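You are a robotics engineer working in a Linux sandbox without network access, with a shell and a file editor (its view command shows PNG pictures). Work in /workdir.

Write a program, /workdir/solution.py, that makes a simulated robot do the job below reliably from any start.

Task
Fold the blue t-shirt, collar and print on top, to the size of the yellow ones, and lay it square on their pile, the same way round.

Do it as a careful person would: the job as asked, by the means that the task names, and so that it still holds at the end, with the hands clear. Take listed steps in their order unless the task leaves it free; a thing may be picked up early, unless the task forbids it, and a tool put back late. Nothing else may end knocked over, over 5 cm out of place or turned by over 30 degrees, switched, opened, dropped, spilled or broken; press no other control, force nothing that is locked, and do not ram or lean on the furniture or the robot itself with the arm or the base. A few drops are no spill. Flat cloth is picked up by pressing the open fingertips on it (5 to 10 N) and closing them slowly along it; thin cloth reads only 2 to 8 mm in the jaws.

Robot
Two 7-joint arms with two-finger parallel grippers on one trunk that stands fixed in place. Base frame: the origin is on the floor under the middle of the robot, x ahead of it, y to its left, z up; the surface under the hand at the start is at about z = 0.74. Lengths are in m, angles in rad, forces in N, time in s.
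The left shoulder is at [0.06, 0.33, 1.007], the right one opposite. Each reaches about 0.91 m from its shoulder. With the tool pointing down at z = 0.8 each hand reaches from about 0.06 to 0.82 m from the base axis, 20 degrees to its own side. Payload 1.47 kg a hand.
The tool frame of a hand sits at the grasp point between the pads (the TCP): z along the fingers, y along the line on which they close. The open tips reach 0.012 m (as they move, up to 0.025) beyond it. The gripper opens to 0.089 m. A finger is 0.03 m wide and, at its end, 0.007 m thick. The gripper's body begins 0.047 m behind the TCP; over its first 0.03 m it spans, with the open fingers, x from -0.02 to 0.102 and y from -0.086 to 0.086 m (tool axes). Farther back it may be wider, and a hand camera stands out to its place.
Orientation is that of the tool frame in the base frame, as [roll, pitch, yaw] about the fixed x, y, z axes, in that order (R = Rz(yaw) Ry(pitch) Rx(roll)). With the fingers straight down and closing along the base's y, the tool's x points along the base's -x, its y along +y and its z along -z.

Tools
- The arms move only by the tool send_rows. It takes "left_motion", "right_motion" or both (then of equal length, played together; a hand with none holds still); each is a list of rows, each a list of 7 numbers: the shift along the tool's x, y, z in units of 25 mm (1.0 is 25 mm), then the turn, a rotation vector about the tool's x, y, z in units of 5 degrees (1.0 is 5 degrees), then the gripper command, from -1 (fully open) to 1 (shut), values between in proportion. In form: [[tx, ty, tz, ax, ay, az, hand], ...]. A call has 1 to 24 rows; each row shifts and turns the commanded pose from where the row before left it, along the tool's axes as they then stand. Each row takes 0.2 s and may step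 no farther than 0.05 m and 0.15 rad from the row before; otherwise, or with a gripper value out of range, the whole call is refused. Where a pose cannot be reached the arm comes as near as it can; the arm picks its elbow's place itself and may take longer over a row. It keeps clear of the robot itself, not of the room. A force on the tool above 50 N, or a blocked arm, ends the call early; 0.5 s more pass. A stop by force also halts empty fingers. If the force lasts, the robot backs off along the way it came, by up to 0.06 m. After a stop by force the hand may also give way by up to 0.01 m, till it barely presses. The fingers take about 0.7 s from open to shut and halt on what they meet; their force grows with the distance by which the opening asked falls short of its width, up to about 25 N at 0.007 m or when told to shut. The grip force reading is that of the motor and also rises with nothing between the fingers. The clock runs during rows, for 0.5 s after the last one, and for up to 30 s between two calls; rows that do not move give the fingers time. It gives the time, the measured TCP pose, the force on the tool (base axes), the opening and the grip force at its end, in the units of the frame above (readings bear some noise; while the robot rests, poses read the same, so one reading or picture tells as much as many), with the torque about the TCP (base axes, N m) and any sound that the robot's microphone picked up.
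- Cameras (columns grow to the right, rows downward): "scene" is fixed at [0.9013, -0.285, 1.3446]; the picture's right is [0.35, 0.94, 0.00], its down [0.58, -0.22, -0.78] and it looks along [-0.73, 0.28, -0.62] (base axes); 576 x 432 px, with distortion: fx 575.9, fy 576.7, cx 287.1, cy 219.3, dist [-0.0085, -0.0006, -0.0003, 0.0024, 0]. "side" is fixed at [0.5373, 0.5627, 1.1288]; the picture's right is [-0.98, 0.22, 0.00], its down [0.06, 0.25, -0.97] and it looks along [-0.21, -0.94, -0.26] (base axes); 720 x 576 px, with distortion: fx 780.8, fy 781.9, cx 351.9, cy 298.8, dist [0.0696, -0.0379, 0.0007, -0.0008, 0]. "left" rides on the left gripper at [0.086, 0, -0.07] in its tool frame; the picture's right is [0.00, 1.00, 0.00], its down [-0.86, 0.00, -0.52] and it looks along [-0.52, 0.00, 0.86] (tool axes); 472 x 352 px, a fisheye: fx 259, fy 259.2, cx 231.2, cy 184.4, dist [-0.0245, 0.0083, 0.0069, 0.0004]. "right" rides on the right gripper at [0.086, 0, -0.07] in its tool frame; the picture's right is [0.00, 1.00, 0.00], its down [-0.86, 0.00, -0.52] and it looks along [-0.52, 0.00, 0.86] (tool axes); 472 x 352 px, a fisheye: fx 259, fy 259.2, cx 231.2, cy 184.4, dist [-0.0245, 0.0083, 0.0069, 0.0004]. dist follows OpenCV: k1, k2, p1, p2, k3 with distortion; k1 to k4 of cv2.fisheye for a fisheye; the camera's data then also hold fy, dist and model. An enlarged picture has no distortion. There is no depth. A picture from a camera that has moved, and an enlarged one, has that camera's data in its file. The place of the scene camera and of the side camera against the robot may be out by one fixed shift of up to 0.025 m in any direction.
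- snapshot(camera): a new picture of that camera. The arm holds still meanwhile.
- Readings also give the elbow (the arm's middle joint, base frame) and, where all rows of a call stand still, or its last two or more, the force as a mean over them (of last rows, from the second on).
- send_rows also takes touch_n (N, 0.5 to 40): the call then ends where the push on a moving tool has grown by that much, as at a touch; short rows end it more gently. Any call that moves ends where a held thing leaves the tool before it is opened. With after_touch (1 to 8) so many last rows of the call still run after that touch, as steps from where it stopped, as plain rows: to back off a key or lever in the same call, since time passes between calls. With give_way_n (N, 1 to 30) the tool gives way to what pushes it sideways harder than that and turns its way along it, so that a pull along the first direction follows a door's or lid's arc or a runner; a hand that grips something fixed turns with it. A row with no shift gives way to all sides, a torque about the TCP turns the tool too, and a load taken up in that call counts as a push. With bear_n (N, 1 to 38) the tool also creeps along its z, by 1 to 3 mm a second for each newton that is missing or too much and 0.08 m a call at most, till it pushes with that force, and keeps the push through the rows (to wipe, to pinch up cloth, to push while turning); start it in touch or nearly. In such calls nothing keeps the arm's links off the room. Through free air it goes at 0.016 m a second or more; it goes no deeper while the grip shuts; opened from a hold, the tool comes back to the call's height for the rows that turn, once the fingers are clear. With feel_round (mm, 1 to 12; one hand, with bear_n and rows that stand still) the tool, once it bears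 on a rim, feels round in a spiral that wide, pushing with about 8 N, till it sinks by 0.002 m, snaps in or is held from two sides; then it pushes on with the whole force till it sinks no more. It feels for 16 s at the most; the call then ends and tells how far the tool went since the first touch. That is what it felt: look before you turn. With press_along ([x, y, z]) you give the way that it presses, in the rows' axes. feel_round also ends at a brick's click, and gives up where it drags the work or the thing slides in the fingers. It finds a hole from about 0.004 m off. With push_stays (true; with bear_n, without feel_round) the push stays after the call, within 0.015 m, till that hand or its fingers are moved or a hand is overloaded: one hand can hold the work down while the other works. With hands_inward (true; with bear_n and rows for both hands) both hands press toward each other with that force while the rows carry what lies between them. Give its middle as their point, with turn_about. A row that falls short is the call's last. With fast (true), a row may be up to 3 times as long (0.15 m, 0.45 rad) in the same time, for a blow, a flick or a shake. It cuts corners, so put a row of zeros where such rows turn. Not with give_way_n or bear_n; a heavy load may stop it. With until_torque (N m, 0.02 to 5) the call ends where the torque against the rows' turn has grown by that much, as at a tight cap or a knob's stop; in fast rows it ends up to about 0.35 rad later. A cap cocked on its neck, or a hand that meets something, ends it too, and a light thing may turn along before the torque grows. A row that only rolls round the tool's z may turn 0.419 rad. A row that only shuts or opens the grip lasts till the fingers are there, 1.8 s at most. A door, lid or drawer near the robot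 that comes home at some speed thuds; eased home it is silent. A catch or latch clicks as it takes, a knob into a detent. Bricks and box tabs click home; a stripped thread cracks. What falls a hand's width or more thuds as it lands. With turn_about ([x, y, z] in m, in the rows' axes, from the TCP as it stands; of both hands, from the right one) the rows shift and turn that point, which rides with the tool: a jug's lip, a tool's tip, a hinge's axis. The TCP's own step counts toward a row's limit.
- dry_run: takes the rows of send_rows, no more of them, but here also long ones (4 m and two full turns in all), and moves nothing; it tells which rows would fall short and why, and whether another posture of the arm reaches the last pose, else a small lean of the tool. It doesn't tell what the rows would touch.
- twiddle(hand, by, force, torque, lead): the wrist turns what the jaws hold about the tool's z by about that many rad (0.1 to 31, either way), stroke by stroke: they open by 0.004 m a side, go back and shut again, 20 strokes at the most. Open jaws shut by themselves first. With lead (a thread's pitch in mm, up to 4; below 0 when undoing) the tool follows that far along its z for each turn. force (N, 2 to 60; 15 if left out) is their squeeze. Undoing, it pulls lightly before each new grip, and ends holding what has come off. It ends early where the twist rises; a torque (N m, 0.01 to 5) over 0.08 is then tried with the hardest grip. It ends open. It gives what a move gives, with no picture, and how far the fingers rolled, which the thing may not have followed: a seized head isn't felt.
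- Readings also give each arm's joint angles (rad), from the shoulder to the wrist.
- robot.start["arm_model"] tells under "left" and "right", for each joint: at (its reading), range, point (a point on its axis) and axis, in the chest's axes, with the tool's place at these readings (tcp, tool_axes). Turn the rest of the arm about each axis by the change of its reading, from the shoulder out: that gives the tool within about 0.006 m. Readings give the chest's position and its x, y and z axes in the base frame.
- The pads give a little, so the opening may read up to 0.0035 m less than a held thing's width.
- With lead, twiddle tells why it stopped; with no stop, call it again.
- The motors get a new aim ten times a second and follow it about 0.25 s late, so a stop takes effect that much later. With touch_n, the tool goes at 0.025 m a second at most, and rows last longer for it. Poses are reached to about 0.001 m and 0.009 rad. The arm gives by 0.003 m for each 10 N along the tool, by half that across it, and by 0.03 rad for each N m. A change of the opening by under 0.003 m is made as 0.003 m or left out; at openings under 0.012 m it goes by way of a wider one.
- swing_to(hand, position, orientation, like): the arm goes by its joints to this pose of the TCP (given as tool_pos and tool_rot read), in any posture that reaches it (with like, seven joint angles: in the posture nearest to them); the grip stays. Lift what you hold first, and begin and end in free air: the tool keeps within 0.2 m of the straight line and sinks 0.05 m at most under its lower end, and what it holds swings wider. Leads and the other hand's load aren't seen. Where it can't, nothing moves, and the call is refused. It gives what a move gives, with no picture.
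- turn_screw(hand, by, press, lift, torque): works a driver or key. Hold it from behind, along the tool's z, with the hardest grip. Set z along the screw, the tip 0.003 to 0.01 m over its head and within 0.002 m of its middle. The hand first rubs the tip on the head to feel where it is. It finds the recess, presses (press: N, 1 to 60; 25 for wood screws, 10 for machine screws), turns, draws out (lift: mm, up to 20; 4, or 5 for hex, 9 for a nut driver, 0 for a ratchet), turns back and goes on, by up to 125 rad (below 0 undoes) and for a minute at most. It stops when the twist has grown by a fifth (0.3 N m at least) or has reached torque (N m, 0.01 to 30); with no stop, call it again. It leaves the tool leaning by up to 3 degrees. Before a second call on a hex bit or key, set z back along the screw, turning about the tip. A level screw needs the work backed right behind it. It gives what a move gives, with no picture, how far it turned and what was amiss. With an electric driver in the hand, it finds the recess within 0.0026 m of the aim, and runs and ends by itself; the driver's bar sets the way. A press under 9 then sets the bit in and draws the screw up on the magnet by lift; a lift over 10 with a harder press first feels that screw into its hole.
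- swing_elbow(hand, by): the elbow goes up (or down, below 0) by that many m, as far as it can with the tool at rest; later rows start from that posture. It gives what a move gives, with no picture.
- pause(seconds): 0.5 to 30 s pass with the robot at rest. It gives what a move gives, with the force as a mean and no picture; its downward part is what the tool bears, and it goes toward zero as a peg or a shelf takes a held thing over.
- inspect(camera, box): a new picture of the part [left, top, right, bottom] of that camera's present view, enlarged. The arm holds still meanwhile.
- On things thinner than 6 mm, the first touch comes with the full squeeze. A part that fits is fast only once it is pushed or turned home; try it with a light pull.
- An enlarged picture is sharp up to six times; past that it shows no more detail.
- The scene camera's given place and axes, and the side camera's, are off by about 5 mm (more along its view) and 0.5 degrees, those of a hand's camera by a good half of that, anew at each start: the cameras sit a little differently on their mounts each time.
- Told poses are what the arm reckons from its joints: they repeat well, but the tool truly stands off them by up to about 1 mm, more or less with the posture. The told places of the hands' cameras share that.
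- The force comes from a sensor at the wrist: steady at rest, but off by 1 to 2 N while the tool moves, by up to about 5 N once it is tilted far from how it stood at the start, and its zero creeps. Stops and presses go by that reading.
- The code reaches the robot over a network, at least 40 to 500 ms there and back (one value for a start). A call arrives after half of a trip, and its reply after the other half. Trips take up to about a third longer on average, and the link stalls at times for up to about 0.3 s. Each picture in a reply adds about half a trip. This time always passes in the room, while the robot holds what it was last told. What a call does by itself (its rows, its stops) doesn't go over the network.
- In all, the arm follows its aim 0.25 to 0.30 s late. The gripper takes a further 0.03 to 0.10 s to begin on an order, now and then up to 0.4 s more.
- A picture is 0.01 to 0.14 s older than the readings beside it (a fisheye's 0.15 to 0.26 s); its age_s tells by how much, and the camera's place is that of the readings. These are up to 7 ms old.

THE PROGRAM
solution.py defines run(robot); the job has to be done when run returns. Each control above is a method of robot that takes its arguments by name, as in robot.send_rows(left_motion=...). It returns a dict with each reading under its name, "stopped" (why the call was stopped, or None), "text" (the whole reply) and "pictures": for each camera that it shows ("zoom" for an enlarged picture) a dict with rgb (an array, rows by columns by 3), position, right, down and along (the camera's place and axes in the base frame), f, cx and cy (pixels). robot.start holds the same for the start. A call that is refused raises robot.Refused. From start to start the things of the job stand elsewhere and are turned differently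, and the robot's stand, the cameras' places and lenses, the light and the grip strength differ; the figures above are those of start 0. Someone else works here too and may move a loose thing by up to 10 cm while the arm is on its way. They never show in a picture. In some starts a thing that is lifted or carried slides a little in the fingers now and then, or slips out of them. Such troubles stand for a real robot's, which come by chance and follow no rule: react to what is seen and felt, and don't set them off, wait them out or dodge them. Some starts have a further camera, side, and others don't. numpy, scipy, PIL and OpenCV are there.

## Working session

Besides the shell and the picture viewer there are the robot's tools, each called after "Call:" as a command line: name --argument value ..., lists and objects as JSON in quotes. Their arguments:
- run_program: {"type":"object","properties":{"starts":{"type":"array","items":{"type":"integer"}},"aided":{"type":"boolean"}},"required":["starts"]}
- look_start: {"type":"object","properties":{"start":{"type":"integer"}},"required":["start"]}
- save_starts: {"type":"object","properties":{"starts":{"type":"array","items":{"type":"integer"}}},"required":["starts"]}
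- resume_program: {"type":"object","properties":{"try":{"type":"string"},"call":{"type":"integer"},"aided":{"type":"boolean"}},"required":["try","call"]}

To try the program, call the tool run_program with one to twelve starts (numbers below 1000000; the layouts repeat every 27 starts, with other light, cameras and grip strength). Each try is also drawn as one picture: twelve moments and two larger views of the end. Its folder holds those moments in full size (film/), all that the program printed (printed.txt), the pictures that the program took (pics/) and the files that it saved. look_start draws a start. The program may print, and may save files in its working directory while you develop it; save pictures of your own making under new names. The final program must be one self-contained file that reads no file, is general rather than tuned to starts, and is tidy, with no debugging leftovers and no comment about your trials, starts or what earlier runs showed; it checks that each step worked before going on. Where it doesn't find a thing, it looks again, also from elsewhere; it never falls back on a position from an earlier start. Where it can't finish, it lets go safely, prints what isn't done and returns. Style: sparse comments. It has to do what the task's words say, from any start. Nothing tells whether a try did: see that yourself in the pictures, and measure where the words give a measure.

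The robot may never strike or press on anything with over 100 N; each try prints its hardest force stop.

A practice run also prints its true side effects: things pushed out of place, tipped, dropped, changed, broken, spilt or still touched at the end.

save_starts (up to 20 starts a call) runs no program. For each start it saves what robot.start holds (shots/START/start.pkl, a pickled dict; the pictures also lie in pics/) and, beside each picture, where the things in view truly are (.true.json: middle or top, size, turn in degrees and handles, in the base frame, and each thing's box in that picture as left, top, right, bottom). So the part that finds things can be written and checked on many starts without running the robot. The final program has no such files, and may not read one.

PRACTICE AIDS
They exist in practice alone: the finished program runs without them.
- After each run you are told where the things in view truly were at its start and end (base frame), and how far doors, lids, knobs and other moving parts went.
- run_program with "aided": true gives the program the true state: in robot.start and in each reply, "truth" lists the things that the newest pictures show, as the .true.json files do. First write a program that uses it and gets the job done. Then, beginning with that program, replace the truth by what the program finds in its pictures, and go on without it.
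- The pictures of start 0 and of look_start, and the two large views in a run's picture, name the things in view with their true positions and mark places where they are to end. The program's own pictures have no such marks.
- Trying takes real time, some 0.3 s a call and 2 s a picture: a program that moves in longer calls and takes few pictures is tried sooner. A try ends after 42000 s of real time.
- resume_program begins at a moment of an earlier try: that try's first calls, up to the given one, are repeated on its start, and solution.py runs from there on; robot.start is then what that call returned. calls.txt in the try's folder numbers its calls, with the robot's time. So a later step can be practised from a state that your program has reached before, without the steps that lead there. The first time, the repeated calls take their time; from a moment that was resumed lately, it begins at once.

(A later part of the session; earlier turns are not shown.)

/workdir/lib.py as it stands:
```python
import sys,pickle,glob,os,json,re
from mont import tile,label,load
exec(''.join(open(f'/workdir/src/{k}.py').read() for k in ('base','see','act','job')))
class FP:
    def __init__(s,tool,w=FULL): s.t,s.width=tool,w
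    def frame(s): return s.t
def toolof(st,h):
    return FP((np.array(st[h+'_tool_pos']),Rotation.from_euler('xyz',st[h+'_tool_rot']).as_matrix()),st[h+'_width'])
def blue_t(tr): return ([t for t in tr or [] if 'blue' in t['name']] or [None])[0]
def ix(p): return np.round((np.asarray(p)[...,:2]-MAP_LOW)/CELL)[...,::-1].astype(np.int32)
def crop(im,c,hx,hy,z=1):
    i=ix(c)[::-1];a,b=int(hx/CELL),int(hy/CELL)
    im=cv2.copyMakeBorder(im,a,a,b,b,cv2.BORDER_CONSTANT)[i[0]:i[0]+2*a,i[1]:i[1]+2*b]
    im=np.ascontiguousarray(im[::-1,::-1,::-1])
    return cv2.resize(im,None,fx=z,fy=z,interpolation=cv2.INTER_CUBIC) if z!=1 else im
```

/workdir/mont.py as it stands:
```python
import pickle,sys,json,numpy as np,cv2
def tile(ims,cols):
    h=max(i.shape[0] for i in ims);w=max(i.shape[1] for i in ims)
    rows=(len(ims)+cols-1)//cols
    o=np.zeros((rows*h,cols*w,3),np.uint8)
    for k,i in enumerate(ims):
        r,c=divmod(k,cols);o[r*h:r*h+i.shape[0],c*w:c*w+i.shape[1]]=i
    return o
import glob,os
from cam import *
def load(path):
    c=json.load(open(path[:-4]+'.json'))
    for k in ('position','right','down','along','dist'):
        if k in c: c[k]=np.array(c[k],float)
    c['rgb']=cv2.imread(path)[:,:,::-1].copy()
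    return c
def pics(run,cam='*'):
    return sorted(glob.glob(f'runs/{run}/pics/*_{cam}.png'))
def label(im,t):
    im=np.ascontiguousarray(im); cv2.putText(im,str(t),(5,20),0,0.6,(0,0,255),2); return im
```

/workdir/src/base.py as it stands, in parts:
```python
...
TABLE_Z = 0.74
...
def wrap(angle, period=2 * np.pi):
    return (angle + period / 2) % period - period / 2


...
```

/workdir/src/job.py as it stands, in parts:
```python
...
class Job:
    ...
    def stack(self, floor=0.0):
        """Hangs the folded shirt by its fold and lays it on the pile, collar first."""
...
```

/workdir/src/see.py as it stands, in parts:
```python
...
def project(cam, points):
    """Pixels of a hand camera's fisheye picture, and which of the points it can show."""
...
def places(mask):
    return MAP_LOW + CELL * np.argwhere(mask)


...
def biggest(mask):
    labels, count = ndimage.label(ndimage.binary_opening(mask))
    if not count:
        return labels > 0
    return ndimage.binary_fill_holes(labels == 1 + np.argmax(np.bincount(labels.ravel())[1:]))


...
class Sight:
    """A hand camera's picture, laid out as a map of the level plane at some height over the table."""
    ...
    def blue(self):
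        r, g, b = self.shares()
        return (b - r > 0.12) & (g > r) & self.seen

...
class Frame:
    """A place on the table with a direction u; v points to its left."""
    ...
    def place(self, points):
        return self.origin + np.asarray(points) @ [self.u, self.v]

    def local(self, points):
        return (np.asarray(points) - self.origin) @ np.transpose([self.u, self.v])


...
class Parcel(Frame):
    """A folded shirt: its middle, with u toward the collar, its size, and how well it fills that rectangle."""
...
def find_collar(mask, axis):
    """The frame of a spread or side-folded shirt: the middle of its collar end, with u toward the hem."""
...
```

Call:
run_program --starts '[7,11,15,19,20,25,26,21,9,3,17,23]' --aided true

```text
start 7: the program ran to its end; ended at 282 s after 125 calls; force stops 0; side effects: none; picture: runs/010_start7/film.png
truly, at the start (base frame, m): blue t-shirt middle [0.678, -0.233, 0.772], its own corners (two of the hem, then the upper outer ends) [[0.601, -0.252, 0.741], [0.671, -0.231, 0.741], [0.745, -0.321, 0.741], [0.61, -0.168, 0.741]], the middle of its top edge [0.765, -0.24, 0.745], 20% lying open; folded yellow t-shirt middle [0.61, 0.046, 0.771], turned -106.0 degrees; folded yellow t-shirt middle [0.62, 0.047, 0.75], turned -108.0 degrees
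truly, at the end (base frame, m): blue t-shirt middle [0.631, 0.036, 0.791], its own corners (two of the hem, then the upper outer ends) [[0.74, 0.031, 0.781], [0.619, 0.019, 0.787], [0.686, -0.03, 0.782], [0.694, 0.075, 0.794]], the middle of its top edge [0.749, 0.021, 0.777], 32% lying open

start 11: the program ran to its end; ended at 258 s after 126 calls; force stops 0; side effects: none; picture: runs/010_start11/film.png
truly, at the start (base frame, m): blue t-shirt middle [0.492, -0.186, 0.772], its own corners (two of the hem, then the upper outer ends) [[0.414, -0.178, 0.741], [0.486, -0.182, 0.741], [0.525, -0.292, 0.741], [0.45, -0.102, 0.741]], the middle of its top edge [0.572, -0.222, 0.745], 20% lying open; folded yellow t-shirt middle [0.371, 0.033, 0.771], turned -89.0 degrees; folded yellow t-shirt middle [0.381, 0.037, 0.75], turned -91.0 degrees
truly, at the end (base frame, m): blue t-shirt middle [0.364, 0.026, 0.796], its own corners (two of the hem, then the upper outer ends) [[0.435, 0.048, 0.787], [0.421, -0.012, 0.788], [0.411, 0.052, 0.809], [0.412, 0.065, 0.793]], the middle of its top edge [0.477, 0.014, 0.783], 29% lying open

start 15: the program ran to its end; ended at 101 s after 47 calls; force stops 0; side effects: tee is still touched; picture: runs/010_start15/film.png
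truly, at the start (base frame, m): blue t-shirt middle [0.542, -0.26, 0.772], its own corners (two of the hem, then the upper outer ends) [[0.464, -0.242, 0.741], [0.536, -0.254, 0.741], [0.561, -0.368, 0.741], [0.51, -0.17, 0.741]], the middle of its top edge [0.616, -0.305, 0.745], 21% lying open; folded yellow t-shirt middle [0.423, -0.033, 0.771], turned -79.0 degrees; folded yellow t-shirt middle [0.434, -0.021, 0.75], turned -81.0 degrees
truly, at the end (base frame, m): blue t-shirt middle [0.482, -0.368, 1.011], its own corners (two of the hem, then the upper outer ends) [[0.415, -0.222, 1.223], [0.549, -0.51, 1.222], [0.531, -0.528, 0.893], [0.405, -0.189, 0.893]], the middle of its top edge [0.477, -0.382, 0.809], 11% lying open
^^^^^^^^^^^^^^^^^^^^^^^^^^^^
  File "solution.py", line 230, in move
    raise Trouble('the arms would meet')
<run_path>.Trouble: the arms would meet

start 19: the program ran to its end; ended at 236 s after 119 calls; force stops 0; side effects: none; picture: runs/010_start19/film.png
truly, at the start (base frame, m): blue t-shirt middle [0.42, 0.319, 0.772], its own corners (two of the hem, then the upper outer ends) [[0.342, 0.303, 0.741], [0.413, 0.321, 0.741], [0.482, 0.228, 0.741], [0.355, 0.387, 0.741]], the middle of its top edge [0.506, 0.307, 0.745], 20% lying open; folded yellow t-shirt middle [0.36, 0.548, 0.771], turned -81.0 degrees; folded yellow t-shirt middle [0.371, 0.559, 0.75], turned -84.0 degrees
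truly, at the end (base frame, m): blue t-shirt middle [0.378, 0.561, 0.798], its own corners (two of the hem, then the upper outer ends) [[0.425, 0.606, 0.792], [0.424, 0.492, 0.792], [0.42, 0.532, 0.79], [0.409, 0.641, 0.79]], the middle of its top edge [0.476, 0.556, 0.778], 27% lying open; folded yellow t-shirt middle [0.36, 0.548, 0.771], turned -81.0 degrees; folded yellow t-shirt middle [0.371, 0.559, 0.75], turned -84.0 degrees

start 20: the program ran to its end; ended at 264 s after 113 calls; force stops 0; side effects: none; picture: runs/010_start20/film.png
truly, at the start (base frame, m): blue t-shirt middle [0.644, 0.162, 0.772], its own corners (two of the hem, then the upper outer ends) [[0.566, 0.177, 0.741], [0.638, 0.167, 0.741], [0.669, 0.055, 0.741], [0.609, 0.25, 0.741]], the middle of its top edge [0.72, 0.12, 0.745], 21% lying open; folded yellow t-shirt middle [0.632, 0.395, 0.771], turned -100.0 degrees; folded yellow t-shirt middle [0.641, 0.392, 0.75], turned -102.0 degrees
truly, at the end (base frame, m): blue t-shirt middle [0.629, 0.403, 0.798], its own corners (two of the hem, then the upper outer ends) [[0.705, 0.407, 0.791], [0.661, 0.359, 0.805], [0.679, 0.444, 0.803], [0.663, 0.404, 0.806]], the middle of its top edge [0.736, 0.36, 0.783], 26% lying open

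start 25: the program ran to its end; ended at 245 s after 123 calls; force stops 0; side effects: none; picture: runs/010_start25/film.png
truly, at the start (base frame, m): blue t-shirt middle [0.604, -0.038, 0.772], its own corners (two of the hem, then the upper outer ends) [[0.525, -0.034, 0.741], [0.598, -0.033, 0.741], [0.642, -0.141, 0.741], [0.558, 0.045, 0.741]], the middle of its top edge [0.685, -0.07, 0.745], 20% lying open; folded yellow t-shirt middle [0.625, 0.233, 0.771], turned -113.0 degrees; folded yellow t-shirt middle [0.634, 0.238, 0.75], turned -116.0 degrees
truly, at the end (base frame, m): blue t-shirt middle [0.617, 0.247, 0.794], its own corners (two of the hem, then the upper outer ends) [[0.704, 0.248, 0.79], [0.647, 0.17, 0.795], [0.621, 0.241, 0.792], [0.675, 0.218, 0.795]], the middle of its top edge [0.726, 0.206, 0.783], 30% lying open

start 26: the program ran to its end; ended at 244 s after 117 calls; force stops 0; side effects: none; picture: runs/010_start26/film.png
truly, at the start (base frame, m): blue t-shirt middle [0.654, -0.04, 0.772], its own corners (two of the hem, then the upper outer ends) [[0.579, -0.015, 0.741], [0.649, -0.034, 0.741], [0.664, -0.15, 0.741], [0.631, 0.052, 0.741]], the middle of its top edge [0.724, -0.092, 0.745], 21% lying open; folded yellow t-shirt middle [0.644, 0.185, 0.771], turned -118.0 degrees
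truly, at the end (base frame, m): blue t-shirt middle [0.652, 0.197, 0.796], its own corners (two of the hem, then the upper outer ends) [[0.725, 0.201, 0.784], [0.677, 0.117, 0.789], [0.708, 0.184, 0.801], [0.707, 0.188, 0.794]], the middle of its top edge [0.752, 0.14, 0.784], 30% lying open

start 21: the program ran to its end; ended at 281 s after 127 calls; force stops 0; side effects: none; picture: runs/010_start21/film.png
truly, at the start (base frame, m): blue t-shirt middle [0.528, 0.14, 0.772], its own corners (two of the hem, then the upper outer ends) [[0.452, 0.117, 0.741], [0.52, 0.142, 0.741], [0.599, 0.055, 0.741], [0.457, 0.202, 0.741]], the middle of its top edge [0.615, 0.137, 0.745], 21% lying open; folded yellow t-shirt middle [0.56, 0.383, 0.771], turned -101.0 degrees; folded yellow t-shirt middle [0.57, 0.381, 0.75], turned -103.0 degrees
truly, at the end (base frame, m): blue t-shirt middle [0.557, 0.391, 0.795], its own corners (two of the hem, then the upper outer ends) [[0.628, 0.404, 0.789], [0.593, 0.339, 0.793], [0.625, 0.361, 0.783], [0.586, 0.475, 0.778]], the middle of its top edge [0.674, 0.385, 0.783], 30% lying open

start 9: the program ran to its end; ended at 263 s after 120 calls; force stops 0; side effects: none; picture: runs/010_start9/film.png
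truly, at the start (base frame, m): blue t-shirt middle [0.617, -0.005, 0.772], its own corners (two of the hem, then the upper outer ends) [[0.541, 0.019, 0.741], [0.612, 0.001, 0.741], [0.629, -0.115, 0.741], [0.593, 0.086, 0.741]], the middle of its top edge [0.688, -0.056, 0.745], 20% lying open; folded yellow t-shirt middle [0.639, 0.275, 0.771], turned -107.0 degrees; folded yellow t-shirt middle [0.648, 0.277, 0.75], turned -110.0 degrees
truly, at the end (base frame, m): blue t-shirt middle [0.642, 0.281, 0.796], its own corners (two of the hem, then the upper outer ends) [[0.709, 0.282, 0.785], [0.659, 0.229, 0.794], [0.711, 0.295, 0.807], [0.695, 0.275, 0.802]], the middle of its top edge [0.756, 0.249, 0.776], 30% lying open

start 3: the program ran to its end; ended at 270 s after 119 calls; force stops 0; side effects: none; picture: runs/010_start3/film.png
truly, at the start (base frame, m): blue t-shirt middle [0.47, -0.143, 0.772], its own corners (two of the hem, then the upper outer ends) [[0.392, -0.131, 0.741], [0.464, -0.138, 0.741], [0.497, -0.25, 0.741], [0.433, -0.056, 0.741]], the middle of its top edge [0.547, -0.184, 0.745], 21% lying open; folded yellow t-shirt middle [0.552, 0.112, 0.771], turned -88.0 degrees; folded yellow t-shirt middle [0.562, 0.117, 0.75], turned -91.0 degrees
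truly, at the end (base frame, m): blue t-shirt middle [0.532, 0.117, 0.794], its own corners (two of the hem, then the upper outer ends) [[0.579, 0.115, 0.787], [0.574, 0.073, 0.791], [0.592, 0.128, 0.805], [0.591, 0.121, 0.792]], the middle of its top edge [0.645, 0.125, 0.783], 31% lying open

start 17: the program ran to its end; ended at 266 s after 126 calls; force stops 0; side effects: none; picture: runs/010_start17/film.png
truly, at the start (base frame, m): blue t-shirt middle [0.538, -0.051, 0.772], its own corners (two of the hem, then the upper outer ends) [[0.462, -0.028, 0.741], [0.533, -0.045, 0.741], [0.551, -0.161, 0.741], [0.513, 0.04, 0.741]], the middle of its top edge [0.609, -0.101, 0.745], 20% lying open; folded yellow t-shirt middle [0.518, 0.192, 0.771], turned -69.0 degrees; folded yellow t-shirt middle [0.527, 0.201, 0.75], turned -72.0 degrees
truly, at the end (base frame, m): blue t-shirt middle [0.511, 0.193, 0.795], its own corners (two of the hem, then the upper outer ends) [[0.558, 0.267, 0.795], [0.589, 0.182, 0.789], [0.552, 0.222, 0.799], [0.552, 0.226, 0.787]], the middle of its top edge [0.619, 0.228, 0.783], 29% lying open

start 23: the program ran to its end; ended at 263 s after 127 calls; force stops 0; side effects: none; picture: runs/010_start23/film.png
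truly, at the start (base frame, m): blue t-shirt middle [0.533, 0.027, 0.772], its own corners (two of the hem, then the upper outer ends) [[0.462, -0.007, 0.741], [0.526, 0.028, 0.741], [0.616, -0.045, 0.741], [0.453, 0.077, 0.741]], the middle of its top edge [0.619, 0.038, 0.745], 21% lying open; folded yellow t-shirt middle [0.496, 0.275, 0.771], turned -64.0 degrees; folded yellow t-shirt middle [0.503, 0.28, 0.75], turned -66.0 degrees
truly, at the end (base frame, m): blue t-shirt middle [0.493, 0.273, 0.794], its own corners (two of the hem, then the upper outer ends) [[0.519, 0.314, 0.791], [0.571, 0.253, 0.785], [0.568, 0.282, 0.789], [0.479, 0.367, 0.791]], the middle of its top edge [0.608, 0.331, 0.774], 34% lying open
```

```bash
cd /workdir && ls runs/010_start7 && cat > pv.py <<'E'
# pv.py RUN starts pattern which hx hy cols [out]: ortho mosaics of saved finds (zoom pictures)
from lib import *
def proj_any(cam,P):
    if cam.get('model')=='fisheye' or (len(cam.get('dist',[]))==4): return project(cam,P)
    d=P-cam['position'];x,y,z=(d@np.asarray(cam[k]) for k in ('right','down','along'))
    uv=np.stack([cam['cx']+cam['f']*x/z,cam['cy']+cam.get('fy',cam['f'])*y/z],-1).astype(np.float32)
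    return uv,((uv>=0)&(uv<np.array(cam['rgb'].shape[1::-1])-1)).all(-1)
def ortho(d,F,hx,hy,h=None,res=0.001):
    u,v=np.meshgrid(np.arange(hx,-hx,-res),np.arange(hy,-hy,-res),indexing='ij')
    P=np.dstack([F.place(np.dstack([u,v])),np.full(u.shape,TABLE_Z+(d['height'] if h is None else h))])
    uv,ok=proj_any(d['cam'],P);im=cv2.remap(d['cam']['rgb'],uv,None,cv2.INTER_CUBIC)
    if d.get('zoom'):
        uv,ok=proj_any(d['zoom'],P);im[ok]=cv2.remap(d['zoom']['rgb'],uv,None,cv2.INTER_LINEAR)[ok]
    return np.ascontiguousarray(im[:,:,::-1])
def rd(f): return pickle.load(open(f,'rb'))
def sight_of(d,h=None): return Sight(d['cam'],FP(d['tool'],d['width']),d['height'] if h is None else h)
def files(run,s,pat): return sorted(glob.glob(f'/workdir/runs/{run}_start{s}/p[0-9]*_{pat}.pkl'))
def starts_of(run,arg): return sorted(int(p.split('start')[1]) for p in glob.glob(f'/workdir/runs/{run}_start*')) if arg=='all' else list(map(int,arg.split(',')))
if __name__=='__main__':
    run,st,pat,which,hx,hy,cols=sys.argv[1:8];res=float(sys.argv[8]) if len(sys.argv)>8 else 0.001;ims=[]
    for s in starts_of(run,st):
        fs=files(run,s,pat)
        if which!='all': fs=[fs[int(k)] for k in which.split(',') if -len(fs)<=int(k)<len(fs)]
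        for f in fs:
            d=rd(f);m=biggest(sight_of(d).blue());p=places(m)
            if not len(p): continue
            ims.append(label(ortho(d,Frame((p.min(0)+p.max(0))/2,0),float(hx),float(hy),res=res),'%d %s'%(s,os.path.basename(f)[:3])))
    cv2.imwrite('v/a.png',tile(ims,int(cols)))
E
python pv.py 010 all do_blue -1 0.16 0.16 4; grep -h -E "PILE|ROOM|PINCH|Trouble" runs/010_start7/log.txt | cut -c1-250
```

```text
calls.txt
film
film.png
log.txt
p01_survey_right.pkl
p02_survey_left.pkl
p03_measure_pile_yellow.pkl
p04_lay_by_ends_blue.pkl
p05_lay_by_ends_left.pkl
p06_lay_by_ends_right.pkl
p07_lay_by_hem_blue.pkl
p08_lay_by_hem_left.pkl
p09_lay_by_hem_right.pkl
p10_fold_sides_blue.pkl
p11_fold_sides_right.pkl
p12_fold_sides_blue.pkl
p13_fold_sides_right.pkl
p14_fold_sides_blue.pkl
p15_fold_sides_right.pkl
p16_fold_sides_blue.pkl
p17_fold_in_half_left.pkl
p18_fold_in_half_right.pkl
p19_measure_pile_yellow.pkl
p20_stack_blue.pkl
p21_stack_left.pkl
p22_stack_right.pkl
p23_stack_left.pkl
p24_stack_right.pkl
p25_do_blue.pkl
pics
printed.txt
solution.py
PILE 7 [0.611 0.048] -15.9 [0.229 0.19 ] height 0.0292 {'s1': 0.028, 'shake': 0, 'hem': 0.004, 'line': 0.009, 'depth': 0.008, 'depth1': 0.012, 'width1': 0.05, 'yaw': 255, 'bias': 0.015, 'sweep': 0.006, 'hands': 2}
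ROOM [ 0.75 -0.33] 10
PINCH lay_by_ends True {'l': ([0.612, -0.171], 130, [0.11, -0.13], 0.006), 'r': ([0.732, -0.315], -230, [0.0, 0.0], 0.0036)} gap 0.026
ROOM [ 0.81 -0.2 ] 25
PINCH lay_by_hem True {'l': ([0.464, -0.205], 58, [0.0, 0.0], 0.0024), 'r': ([0.528, -0.491], -32, [0.0, 0.0], 0.0024)} gap 0.101
PINCH fold_sides True {'r': ([0.647, -0.521], -146, [0.0, 0.0], 0.0024)} gap 0.534
PINCH fold_sides True {'r': ([0.76, -0.286], -141, [0.02, 0.02], 0.0044)} gap 0.498
PINCH fold_sides True {'r': ([0.459, -0.127], -138, [0.0, 0.0], 0.0024)} gap 0.365
PINCH fold_in_half True {'l': ([0.448, -0.295], 289, [0.15, -0.19], 0.0044), 'r': ([0.499, -0.423], -211, [-0.15, 0.19], 0.004)} gap 0.066
PILE 7 [0.611 0.047] -16.1 [0.229 0.191] height 0.0292 {'s1': 0.028, 'shake': 0, 'hem': 0.004, 'line': 0.009, 'depth': 0.008, 'depth1': 0.012, 'width1': 0.05, 'yaw': 255, 'bias': 0.015, 'sweep': 0.006, 'hands': 2}
PINCH stack True {'l': ([0.623, -0.154], 295, [0.16, -0.18], 0.0068), 'r': ([0.682, -0.277], -215, [-0.16, 0.18], 0.0076)} gap 0.068
```

View /workdir/v/a.png

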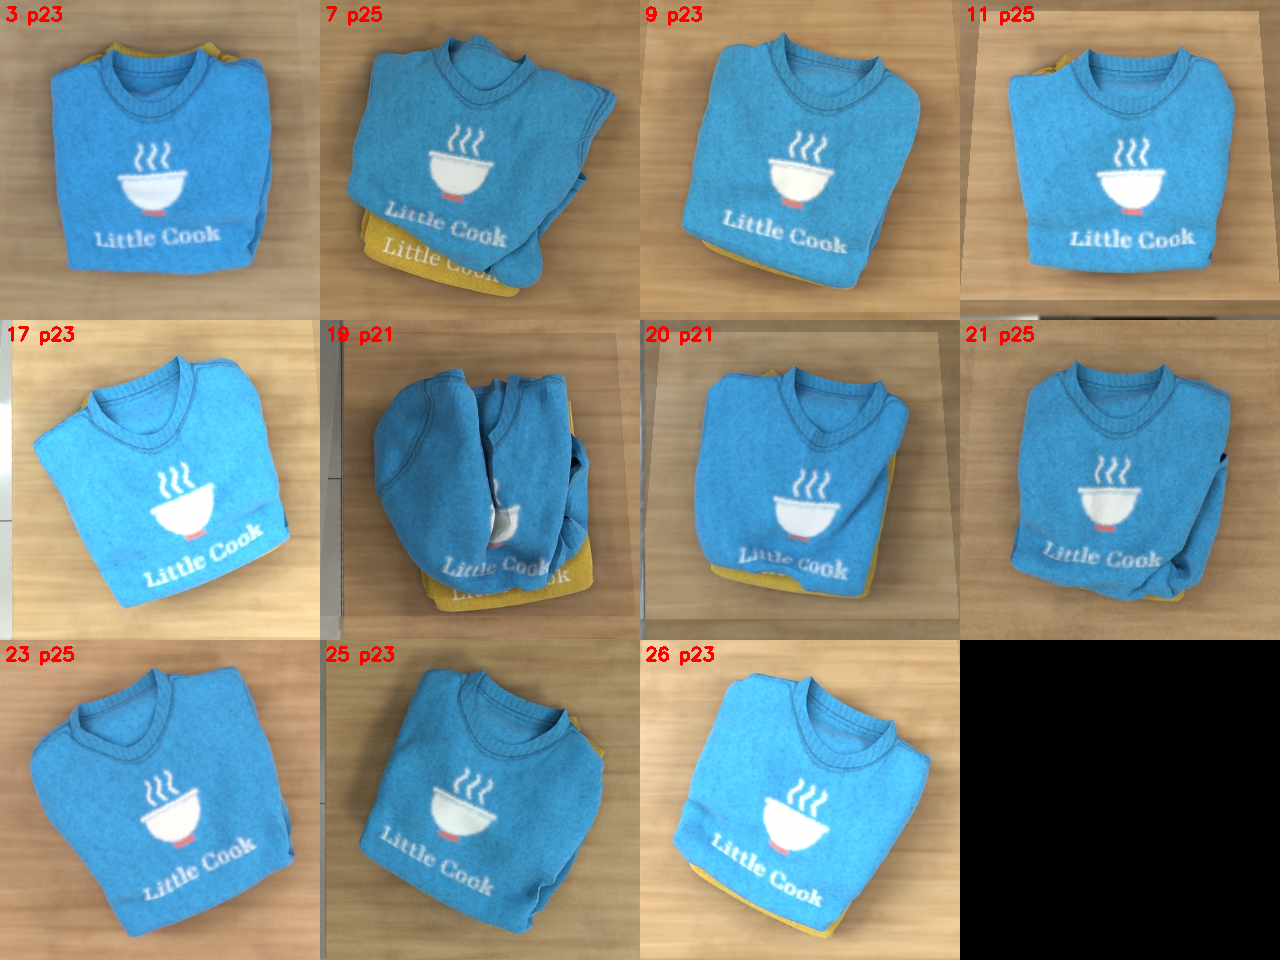

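```bash
cd /workdir && python pv.py 010 all fold_sides_blue 0,-1 0.27 0.28 6 0.002 && cp v/a.png v/b.png && python pv.py 010 all stack_blue 0 0.16 0.16 4; grep -h -E "PILE" runs/010_start*/log.txt | cut -c1-100 | awk 'NR%2==1'
```

```text
PILE 11 [0.371 0.038] -0.0 [0.228 0.19 ] height 0.0351 {'s1': 0.02, 'shake': 0, 'hem': 0.004, 'line'
PILE 15 [ 0.424 -0.029] 10.3 [0.228 0.19 ] height 0.0359 {'s1': 0.028, 'shake': 1, 'hem': 0.004, 'li
PILE 17 [0.518 0.197] 20.9 [0.228 0.188] height 0.0393 {'s1': 0.028, 'shake': 1, 'hem': 0.004, 'line
PILE 19 [0.362 0.554] 8.7 [0.231 0.19 ] height 0.0411 {'s1': 0.02, 'shake': 1, 'hem': 0.004, 'line':
PILE 20 [0.631 0.401] -9.5 [0.227 0.188] height 0.0272 {'s1': 0.028, 'shake': 0, 'hem': 0.004, 'line
PILE 21 [0.562 0.39 ] -10.5 [0.228 0.188] height 0.0421 {'s1': 0.02, 'shake': 1, 'hem': 0.004, 'line
PILE 23 [0.496 0.28 ] 26.6 [0.23 0.19] height 0.0292 {'s1': 0.02, 'shake': 1, 'hem': 0.004, 'line': 
PILE 25 [0.626 0.24 ] -24.4 [0.229 0.19 ] height 0.0324 {'s1': 0.02, 'shake': 0, 'hem': 0.004, 'line
PILE 26 [0.647 0.191] -28.6 [0.227 0.189] height 0.0326 {'s1': 0.028, 'shake': 1, 'hem': 0.004, 'lin
PILE 3 [0.549 0.119] 1.6 [0.227 0.189] height 0.0300 {'s1': 0.02, 'shake': 0, 'hem': 0.004, 'line': 
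PILE 7 [0.611 0.047] -16.1 [0.229 0.191] height 0.0292 {'s1': 0.028, 'shake': 0, 'hem': 0.004, 'line
PILE 9 [0.645 0.279] -17.1 [0.231 0.19 ] height 0.0361 {'s1': 0.028, 'shake': 0, 'hem': 0.004, 'line
```

View /workdir/v/b.png

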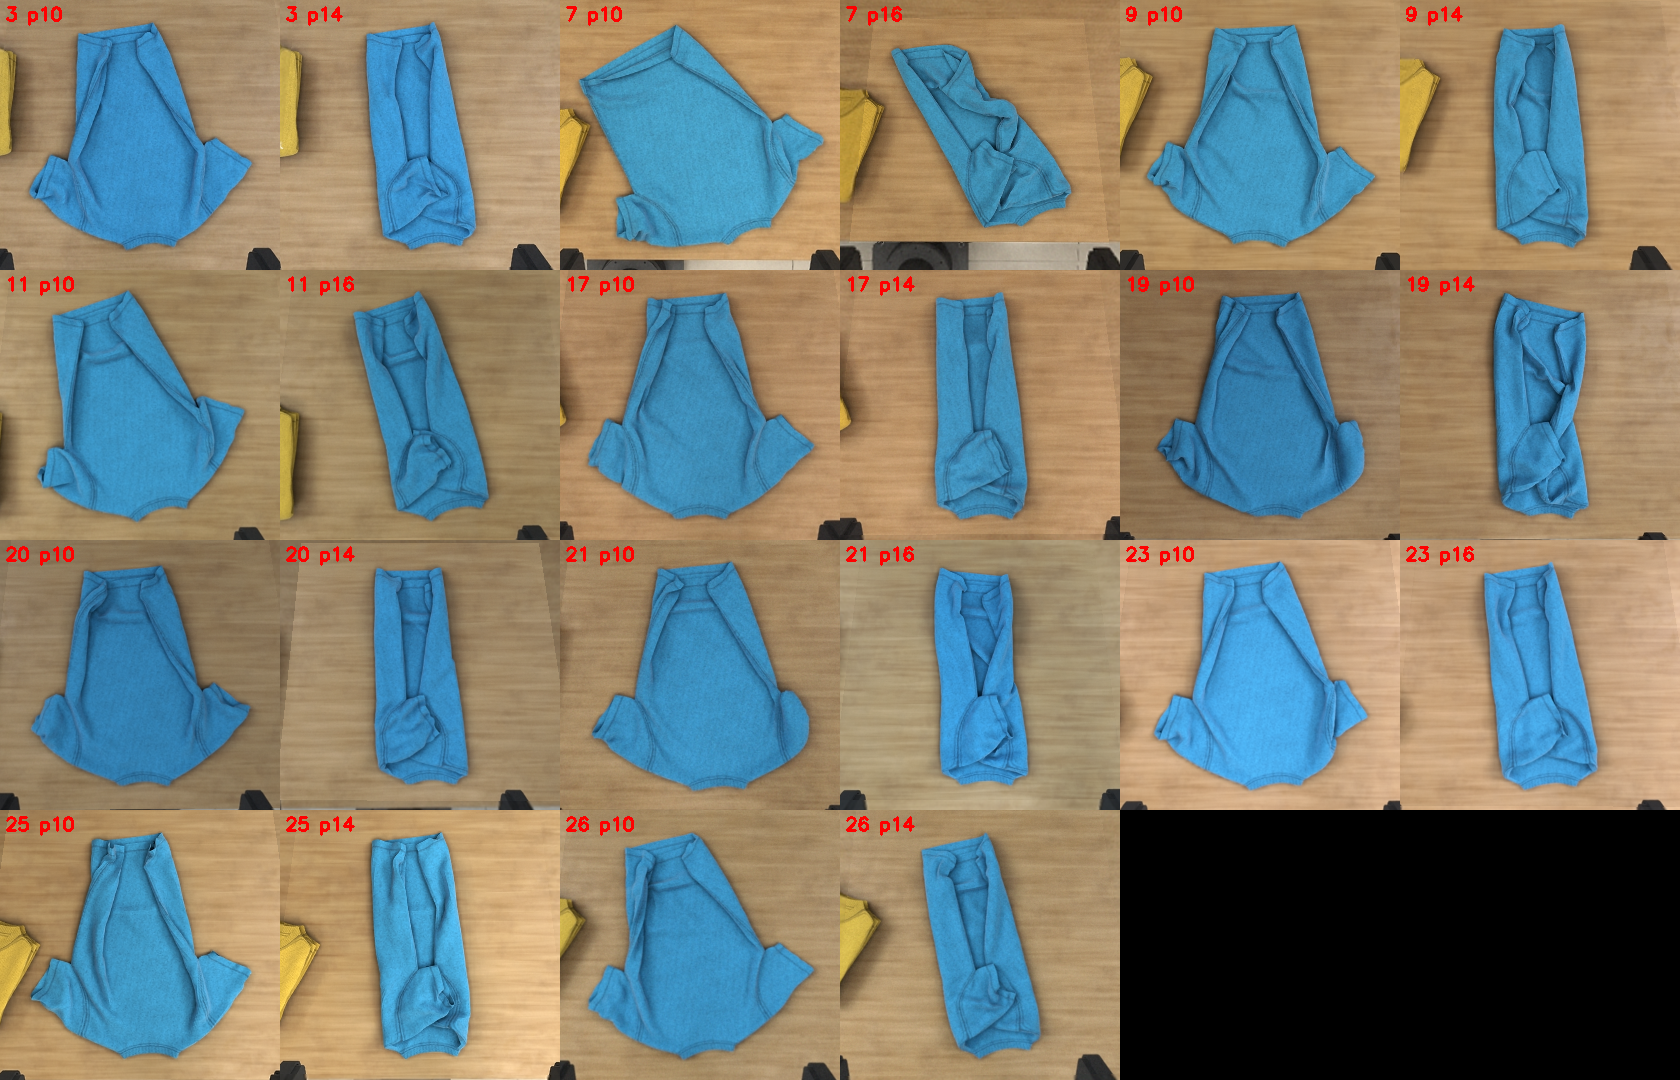

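View /workdir/v/a.png

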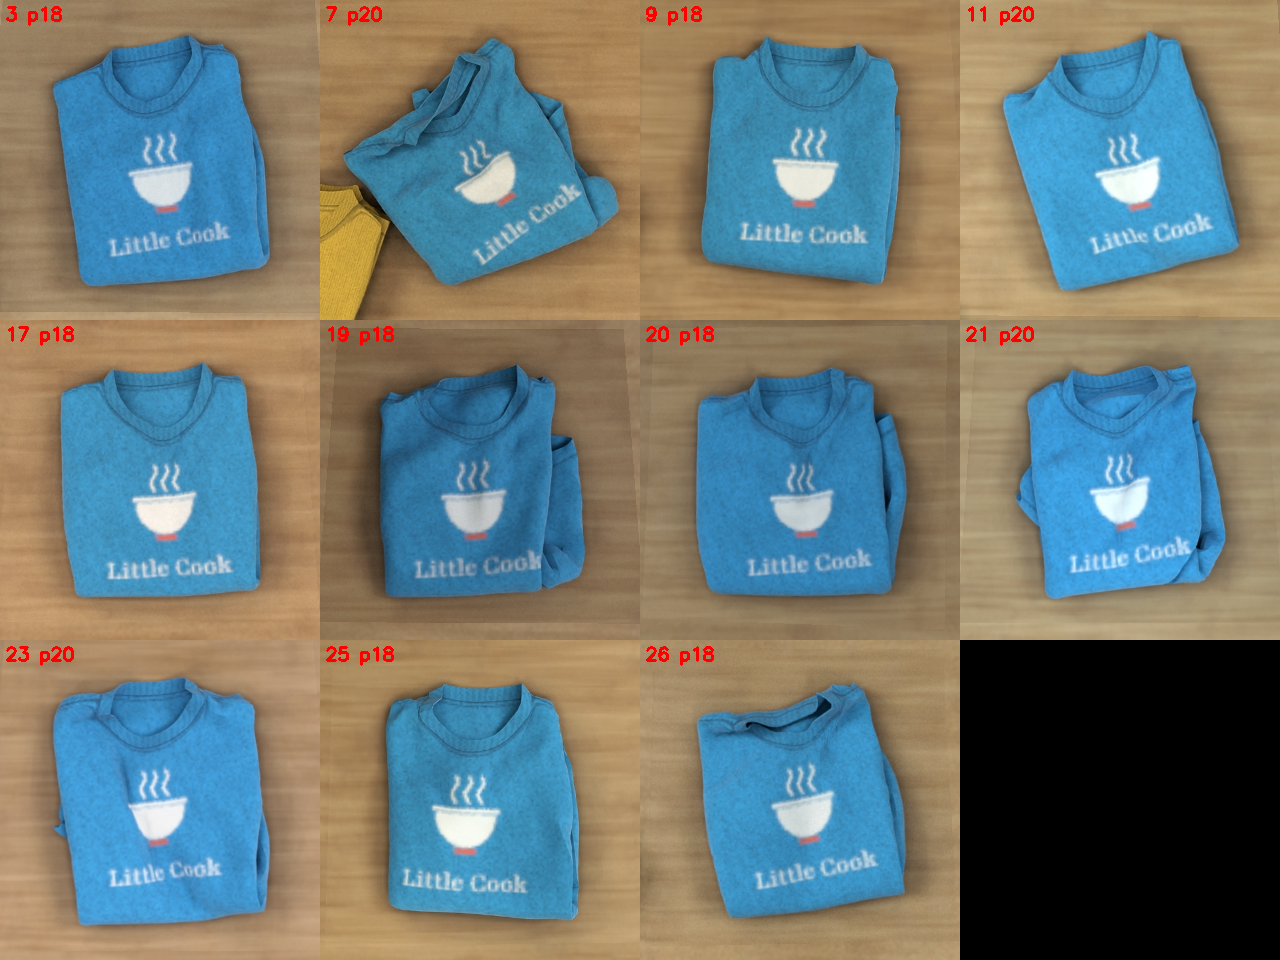

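```bash
cd /workdir && cat > ms.py <<'E'
# ms.py RUN [starts]: width profiles of strip, parcel and final state (final in the true pile's frame)
from pv import *
def true_pile(s):
    tr=json.load(open(f'/workdir/shots/{s%27}/pics/000_left.true.json'))['things']
    for f in glob.glob(f'/workdir/shots/{s%27}/pics/*.true.json'): tr+=json.load(open(f))['things']
    t=max([t for t in tr if 'yellow' in t['name']],key=lambda t:t['centre'][2])
    return Frame(t['centre'][:2],np.radians(t['yaw']+90))
def prof(L,us):
    o=[]
    for u in us:
        p=L[abs(L[:,0]-u)<0.006,1]
        o.append('%4d/%-4d'%(1000*p.max()+1,1000*p.min()-1) if len(p) else '   -     ')
    return ' '.join(o)
def wid(L,us):
    return ' '.join('%3d'%(1000*np.ptp(L[abs(L[:,0]-u)<0.006,1])+2) if (abs(L[:,0]-u)<0.006).any() else '  -' for u in us)
if __name__=='__main__':
  run=sys.argv[1]
  for s in starts_of(run,sys.argv[2] if len(sys.argv)>2 else 'all'):
    out='%6d(%2d)'%(s,s%27)
    f=files(run,s,'fold_sides_blue')
    if f:
        S=sight_of(rd(f[-1]),0.008);m=biggest(S.blue());F,miss=find_collar(m,0.1);L=F.local(places(m))
        out+=' strip '+wid(L,[0.035,0.1,0.16,0.22,0.3,0.41])
    f=files(run,s,'stack_blue')
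    if f:
        S=sight_of(rd(f[0]),0.016);P=Parcel(S,biggest(S.blue()));L=P.local(P.points)
        out+=' | parcel %3dx%3d f%.2f '%(*(1000*P.size),P.fill)+wid(L,[0.07,0,-0.09])
    f=files(run,s,'do_blue')
    if f:
        S=sight_of(rd(f[-1]),0.05);P=Parcel(S,biggest(S.blue()));T=true_pile(s);L=T.local(P.points)
        out+=' | final %3dx%3d f%.2f a%3d '%(*(1000*P.size),P.fill,np.degrees(wrap(P.angle-T.angle)))+wid(P.local(P.points),[0.07,0,-0.09])
        out+=' out far%3d near%3d left%3d right%3d'%tuple(1000*np.array([L[:,0].max()-.1135,-L[:,0].min()-.1135,L[:,1].max()-.0935,-L[:,1].min()-.0935]))
    print(out)
E
python ms.py 010; python - <<'E'
import json,glob
for n in (0,27,1,28,7,34,11,38):
    tr=json.load(open(f'/workdir/shots/{n}/pics/000_left.true.json'))['things']
    print(n,[(t['name'][:6],t['centre']) for t in tr])
E
grep -E "lay_by_hem|Trouble|ROOM" runs/010_start15/log.txt | cut -c1-200 | tail -8; tail -12 runs/010_start15/log.txt | cut -c1-200
```

```text
     3( 3) strip 184 188 181 176 166 147 | parcel 242x199 f0.90 187 197 193 | final 223x217 f0.89 a  0 216 214 186 out far-18 near 13 left 24 right  3
     7( 7) strip 161 189 174 164 129  70 | parcel 220x205 f0.81 196 202 116 | final 216x237 f0.82 a -6 203 224 206 out far 23 near-23 left 22 right 28
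     9( 9) strip 178 179 175 174 163 130 | parcel 235x192 f0.90 184 190 184 | final 231x211 f0.87 a -1 209 203 190 out far 17 near-14 left 25 right -1
    11(11) strip 182 185 178 174 165 150 | parcel 231x197 f0.90 188 196 189 | final 223x224 f0.85 a  0 222 212 186 out far -1 near -3 left 14 right 20
    15(15)
    17(17) strip 174 179 167 161 150 138 | parcel 228x194 f0.92 184 194 188 | final 224x228 f0.85 a  5 223 217 190 out far  0 near -5 left 28 right 15
    19(19) strip 170 170 159 163 181 132 | parcel 224x203 f0.88 174 198 199 | final 225x217 f0.80 a -9 187 213 141 out far 25 near-20 left 29 right  0
    20(20) strip 173 178 168 161 150 136 | parcel 225x209 f0.87 194 209 192 | final 213x199 f0.86 a  0 199 189 163 out far -4 near-10 left 19 right -8
    21(21) strip 172 170 158 147 155 142 | parcel 223x204 f0.84 169 197 178 | final 238x212 f0.87 a  7 207 210 194 out far 14 near -2 left 20 right  5
    23(23) strip 188 188 182 179 164 146 | parcel 243x211 f0.89 201 202 191 | final 236x234 f0.85 a  0 231 222 189 out far 12 near -4 left 25 right 20
    25(25) strip 165 177 171 171 166 151 | parcel 231x192 f0.90 176 186 188 | final 226x216 f0.87 a -2 205 210 190 out far -4 near  5 left 19 right  6
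    26(26) strip 167 176 170 167 161 141 | parcel 216x198 f0.88 175 197 181 | final 224x220 f0.86 a  0 219 211 184 out far  6 near-10 left 34 right -2
0 [('blue t', [0.548, -0.095, 0.772]), ('folded', [0.468, 0.174, 0.771]), ('folded', [0.477, 0.175, 0.75])]
27 [('blue t', [0.548, -0.095, 0.772]), ('folded', [0.468, 0.174, 0.771]), ('folded', [0.477, 0.175, 0.75])]
1 [('blue t', [0.587, -0.058, 0.772]), ('folded', [0.61, 0.265, 0.771]), ('folded', [0.621, 0.277, 0.75])]
28 [('blue t', [0.587, -0.058, 0.772]), ('folded', [0.61, 0.265, 0.771])]
7 [('blue t', [0.678, -0.233, 0.772]), ('folded', [0.61, 0.046, 0.771]), ('folded', [0.62, 0.047, 0.75])]
34 [('blue t', [0.678, -0.233, 0.772]), ('folded', [0.61, 0.047, 0.771]), ('folded', [0.619, 0.047, 0.75])]
11 [('blue t', [0.492, -0.186, 0.772]), ('folded', [0.371, 0.033, 0.771]), ('folded', [0.381, 0.037, 0.75])]
38 [('blue t', [0.492, -0.186, 0.772]), ('folded', [0.371, 0.033, 0.771]), ('folded', [0.381, 0.037, 0.75])]
PINCH lay_by_hem True {'l': ([0.332, -0.221], 49, [0.0, 0.0], 0.0024), 'r': ([0.353, -0.512], -41, [0.0, 0.0], 0.0028)} gap 0.098
 43 lay_by_hem send_[16] t=96.5 real=74 L 0.418 -0.228 1.236 w0.0024 F1 q-1.5,-0.6,-0.4 | R 0.539 -0.490 1.239 w0.0028 F1 q0.1,0.3,-2.4 
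 44 lay_by_hem send_[24] t=98.6 real=18 L 0.409 -0.210 1.236 w0.0024 F3 q-1.5,-0.6,-0.4 | R 0.546 -0.508 1.240 w0.0028 F2 q0.1,0.2,-2.4 ["stopped in row 7 (left hand): the force on the tool changed by
 45 lay_by_hem send_[7] t=100.8 real=23 L 0.407 -0.211 1.241 w0.0024 F2 q-1.5,-0.6,-0.4 | R 0.543 -0.504 1.245 w0.0028 F2 q0.1,0.3,-2.4 
    self.fold_in_half(self.lay_by_hem())
  File "solution.py", line 751, in lay_by_hem
    raise Trouble('the arms would meet')
<run_path>.Trouble: the arms would meet
    job.do()
    ~~~~~~^^
  File "solution.py", line 860, in do
    self.fold_in_half(self.lay_by_hem())
                      ~~~~~~~~~~~~~~~^^
  File "solution.py", line 751, in lay_by_hem
    arms.move(level_pair(room, [(-0.445, 0.46, span)]), step=0.025)
    ~~~~~~~~~^^^^^^^^^^^^^^^^^^^^^^^^^^^^^^^^^^^^^^^^^^^^^^^^^^^^^^
  File "solution.py", line 230, in move
    raise Trouble('the arms would meet')
<run_path>.Trouble: the arms would meet
```

```bash
cd /workdir && python pv.py 010 19,21,23,11 fold_sides_blue all 0.25 0.25 4 0.00125; grep -h PINCH runs/010_start{19,21,23,11}/log.txt | grep fold_sides
```

```text
PINCH fold_sides True {'r': ([0.379, -0.221], -176, [0.0, 0.0], 0.0035)} gap 0.382
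PINCH fold_sides True {'l': ([0.386, 0.173], 185, [0.0, 0.0], 0.002)} gap 0.372
PINCH fold_sides True {'r': ([0.444, -0.208], -174, [0.0, 0.0], 0.0024)} gap 0.384
PINCH fold_sides False {'l': ([0.421, 0.209], 187, [0.0, 0.0], 0.032)} gap 0.388
PINCH fold_sides True {'l': ([0.424, 0.207], 186, [0.0, 0.0], 0.0024)} gap 0.380
PINCH fold_sides True {'r': ([0.454, -0.321], -172, [0.0, 0.0], 0.0059)} gap 0.410
PINCH fold_sides False {'r': ([0.419, 0.085], -170, [0.0, 0.0], 0.0319)} gap 0.275
PINCH fold_sides True {'r': ([0.423, 0.081], -171, [0.0, 0.0], 0.0065)} gap 0.290
PINCH fold_sides True {'r': ([0.465, -0.519], -162, [0.0, 0.0], 0.0038)} gap 0.475
PINCH fold_sides False {'r': ([0.331, -0.126], -161, [0.0, 0.0], 0.0315)} gap 0.373
PINCH fold_sides True {'r': ([0.332, -0.126], -161, [0.0, 0.0], 0.0021)} gap 0.360
```

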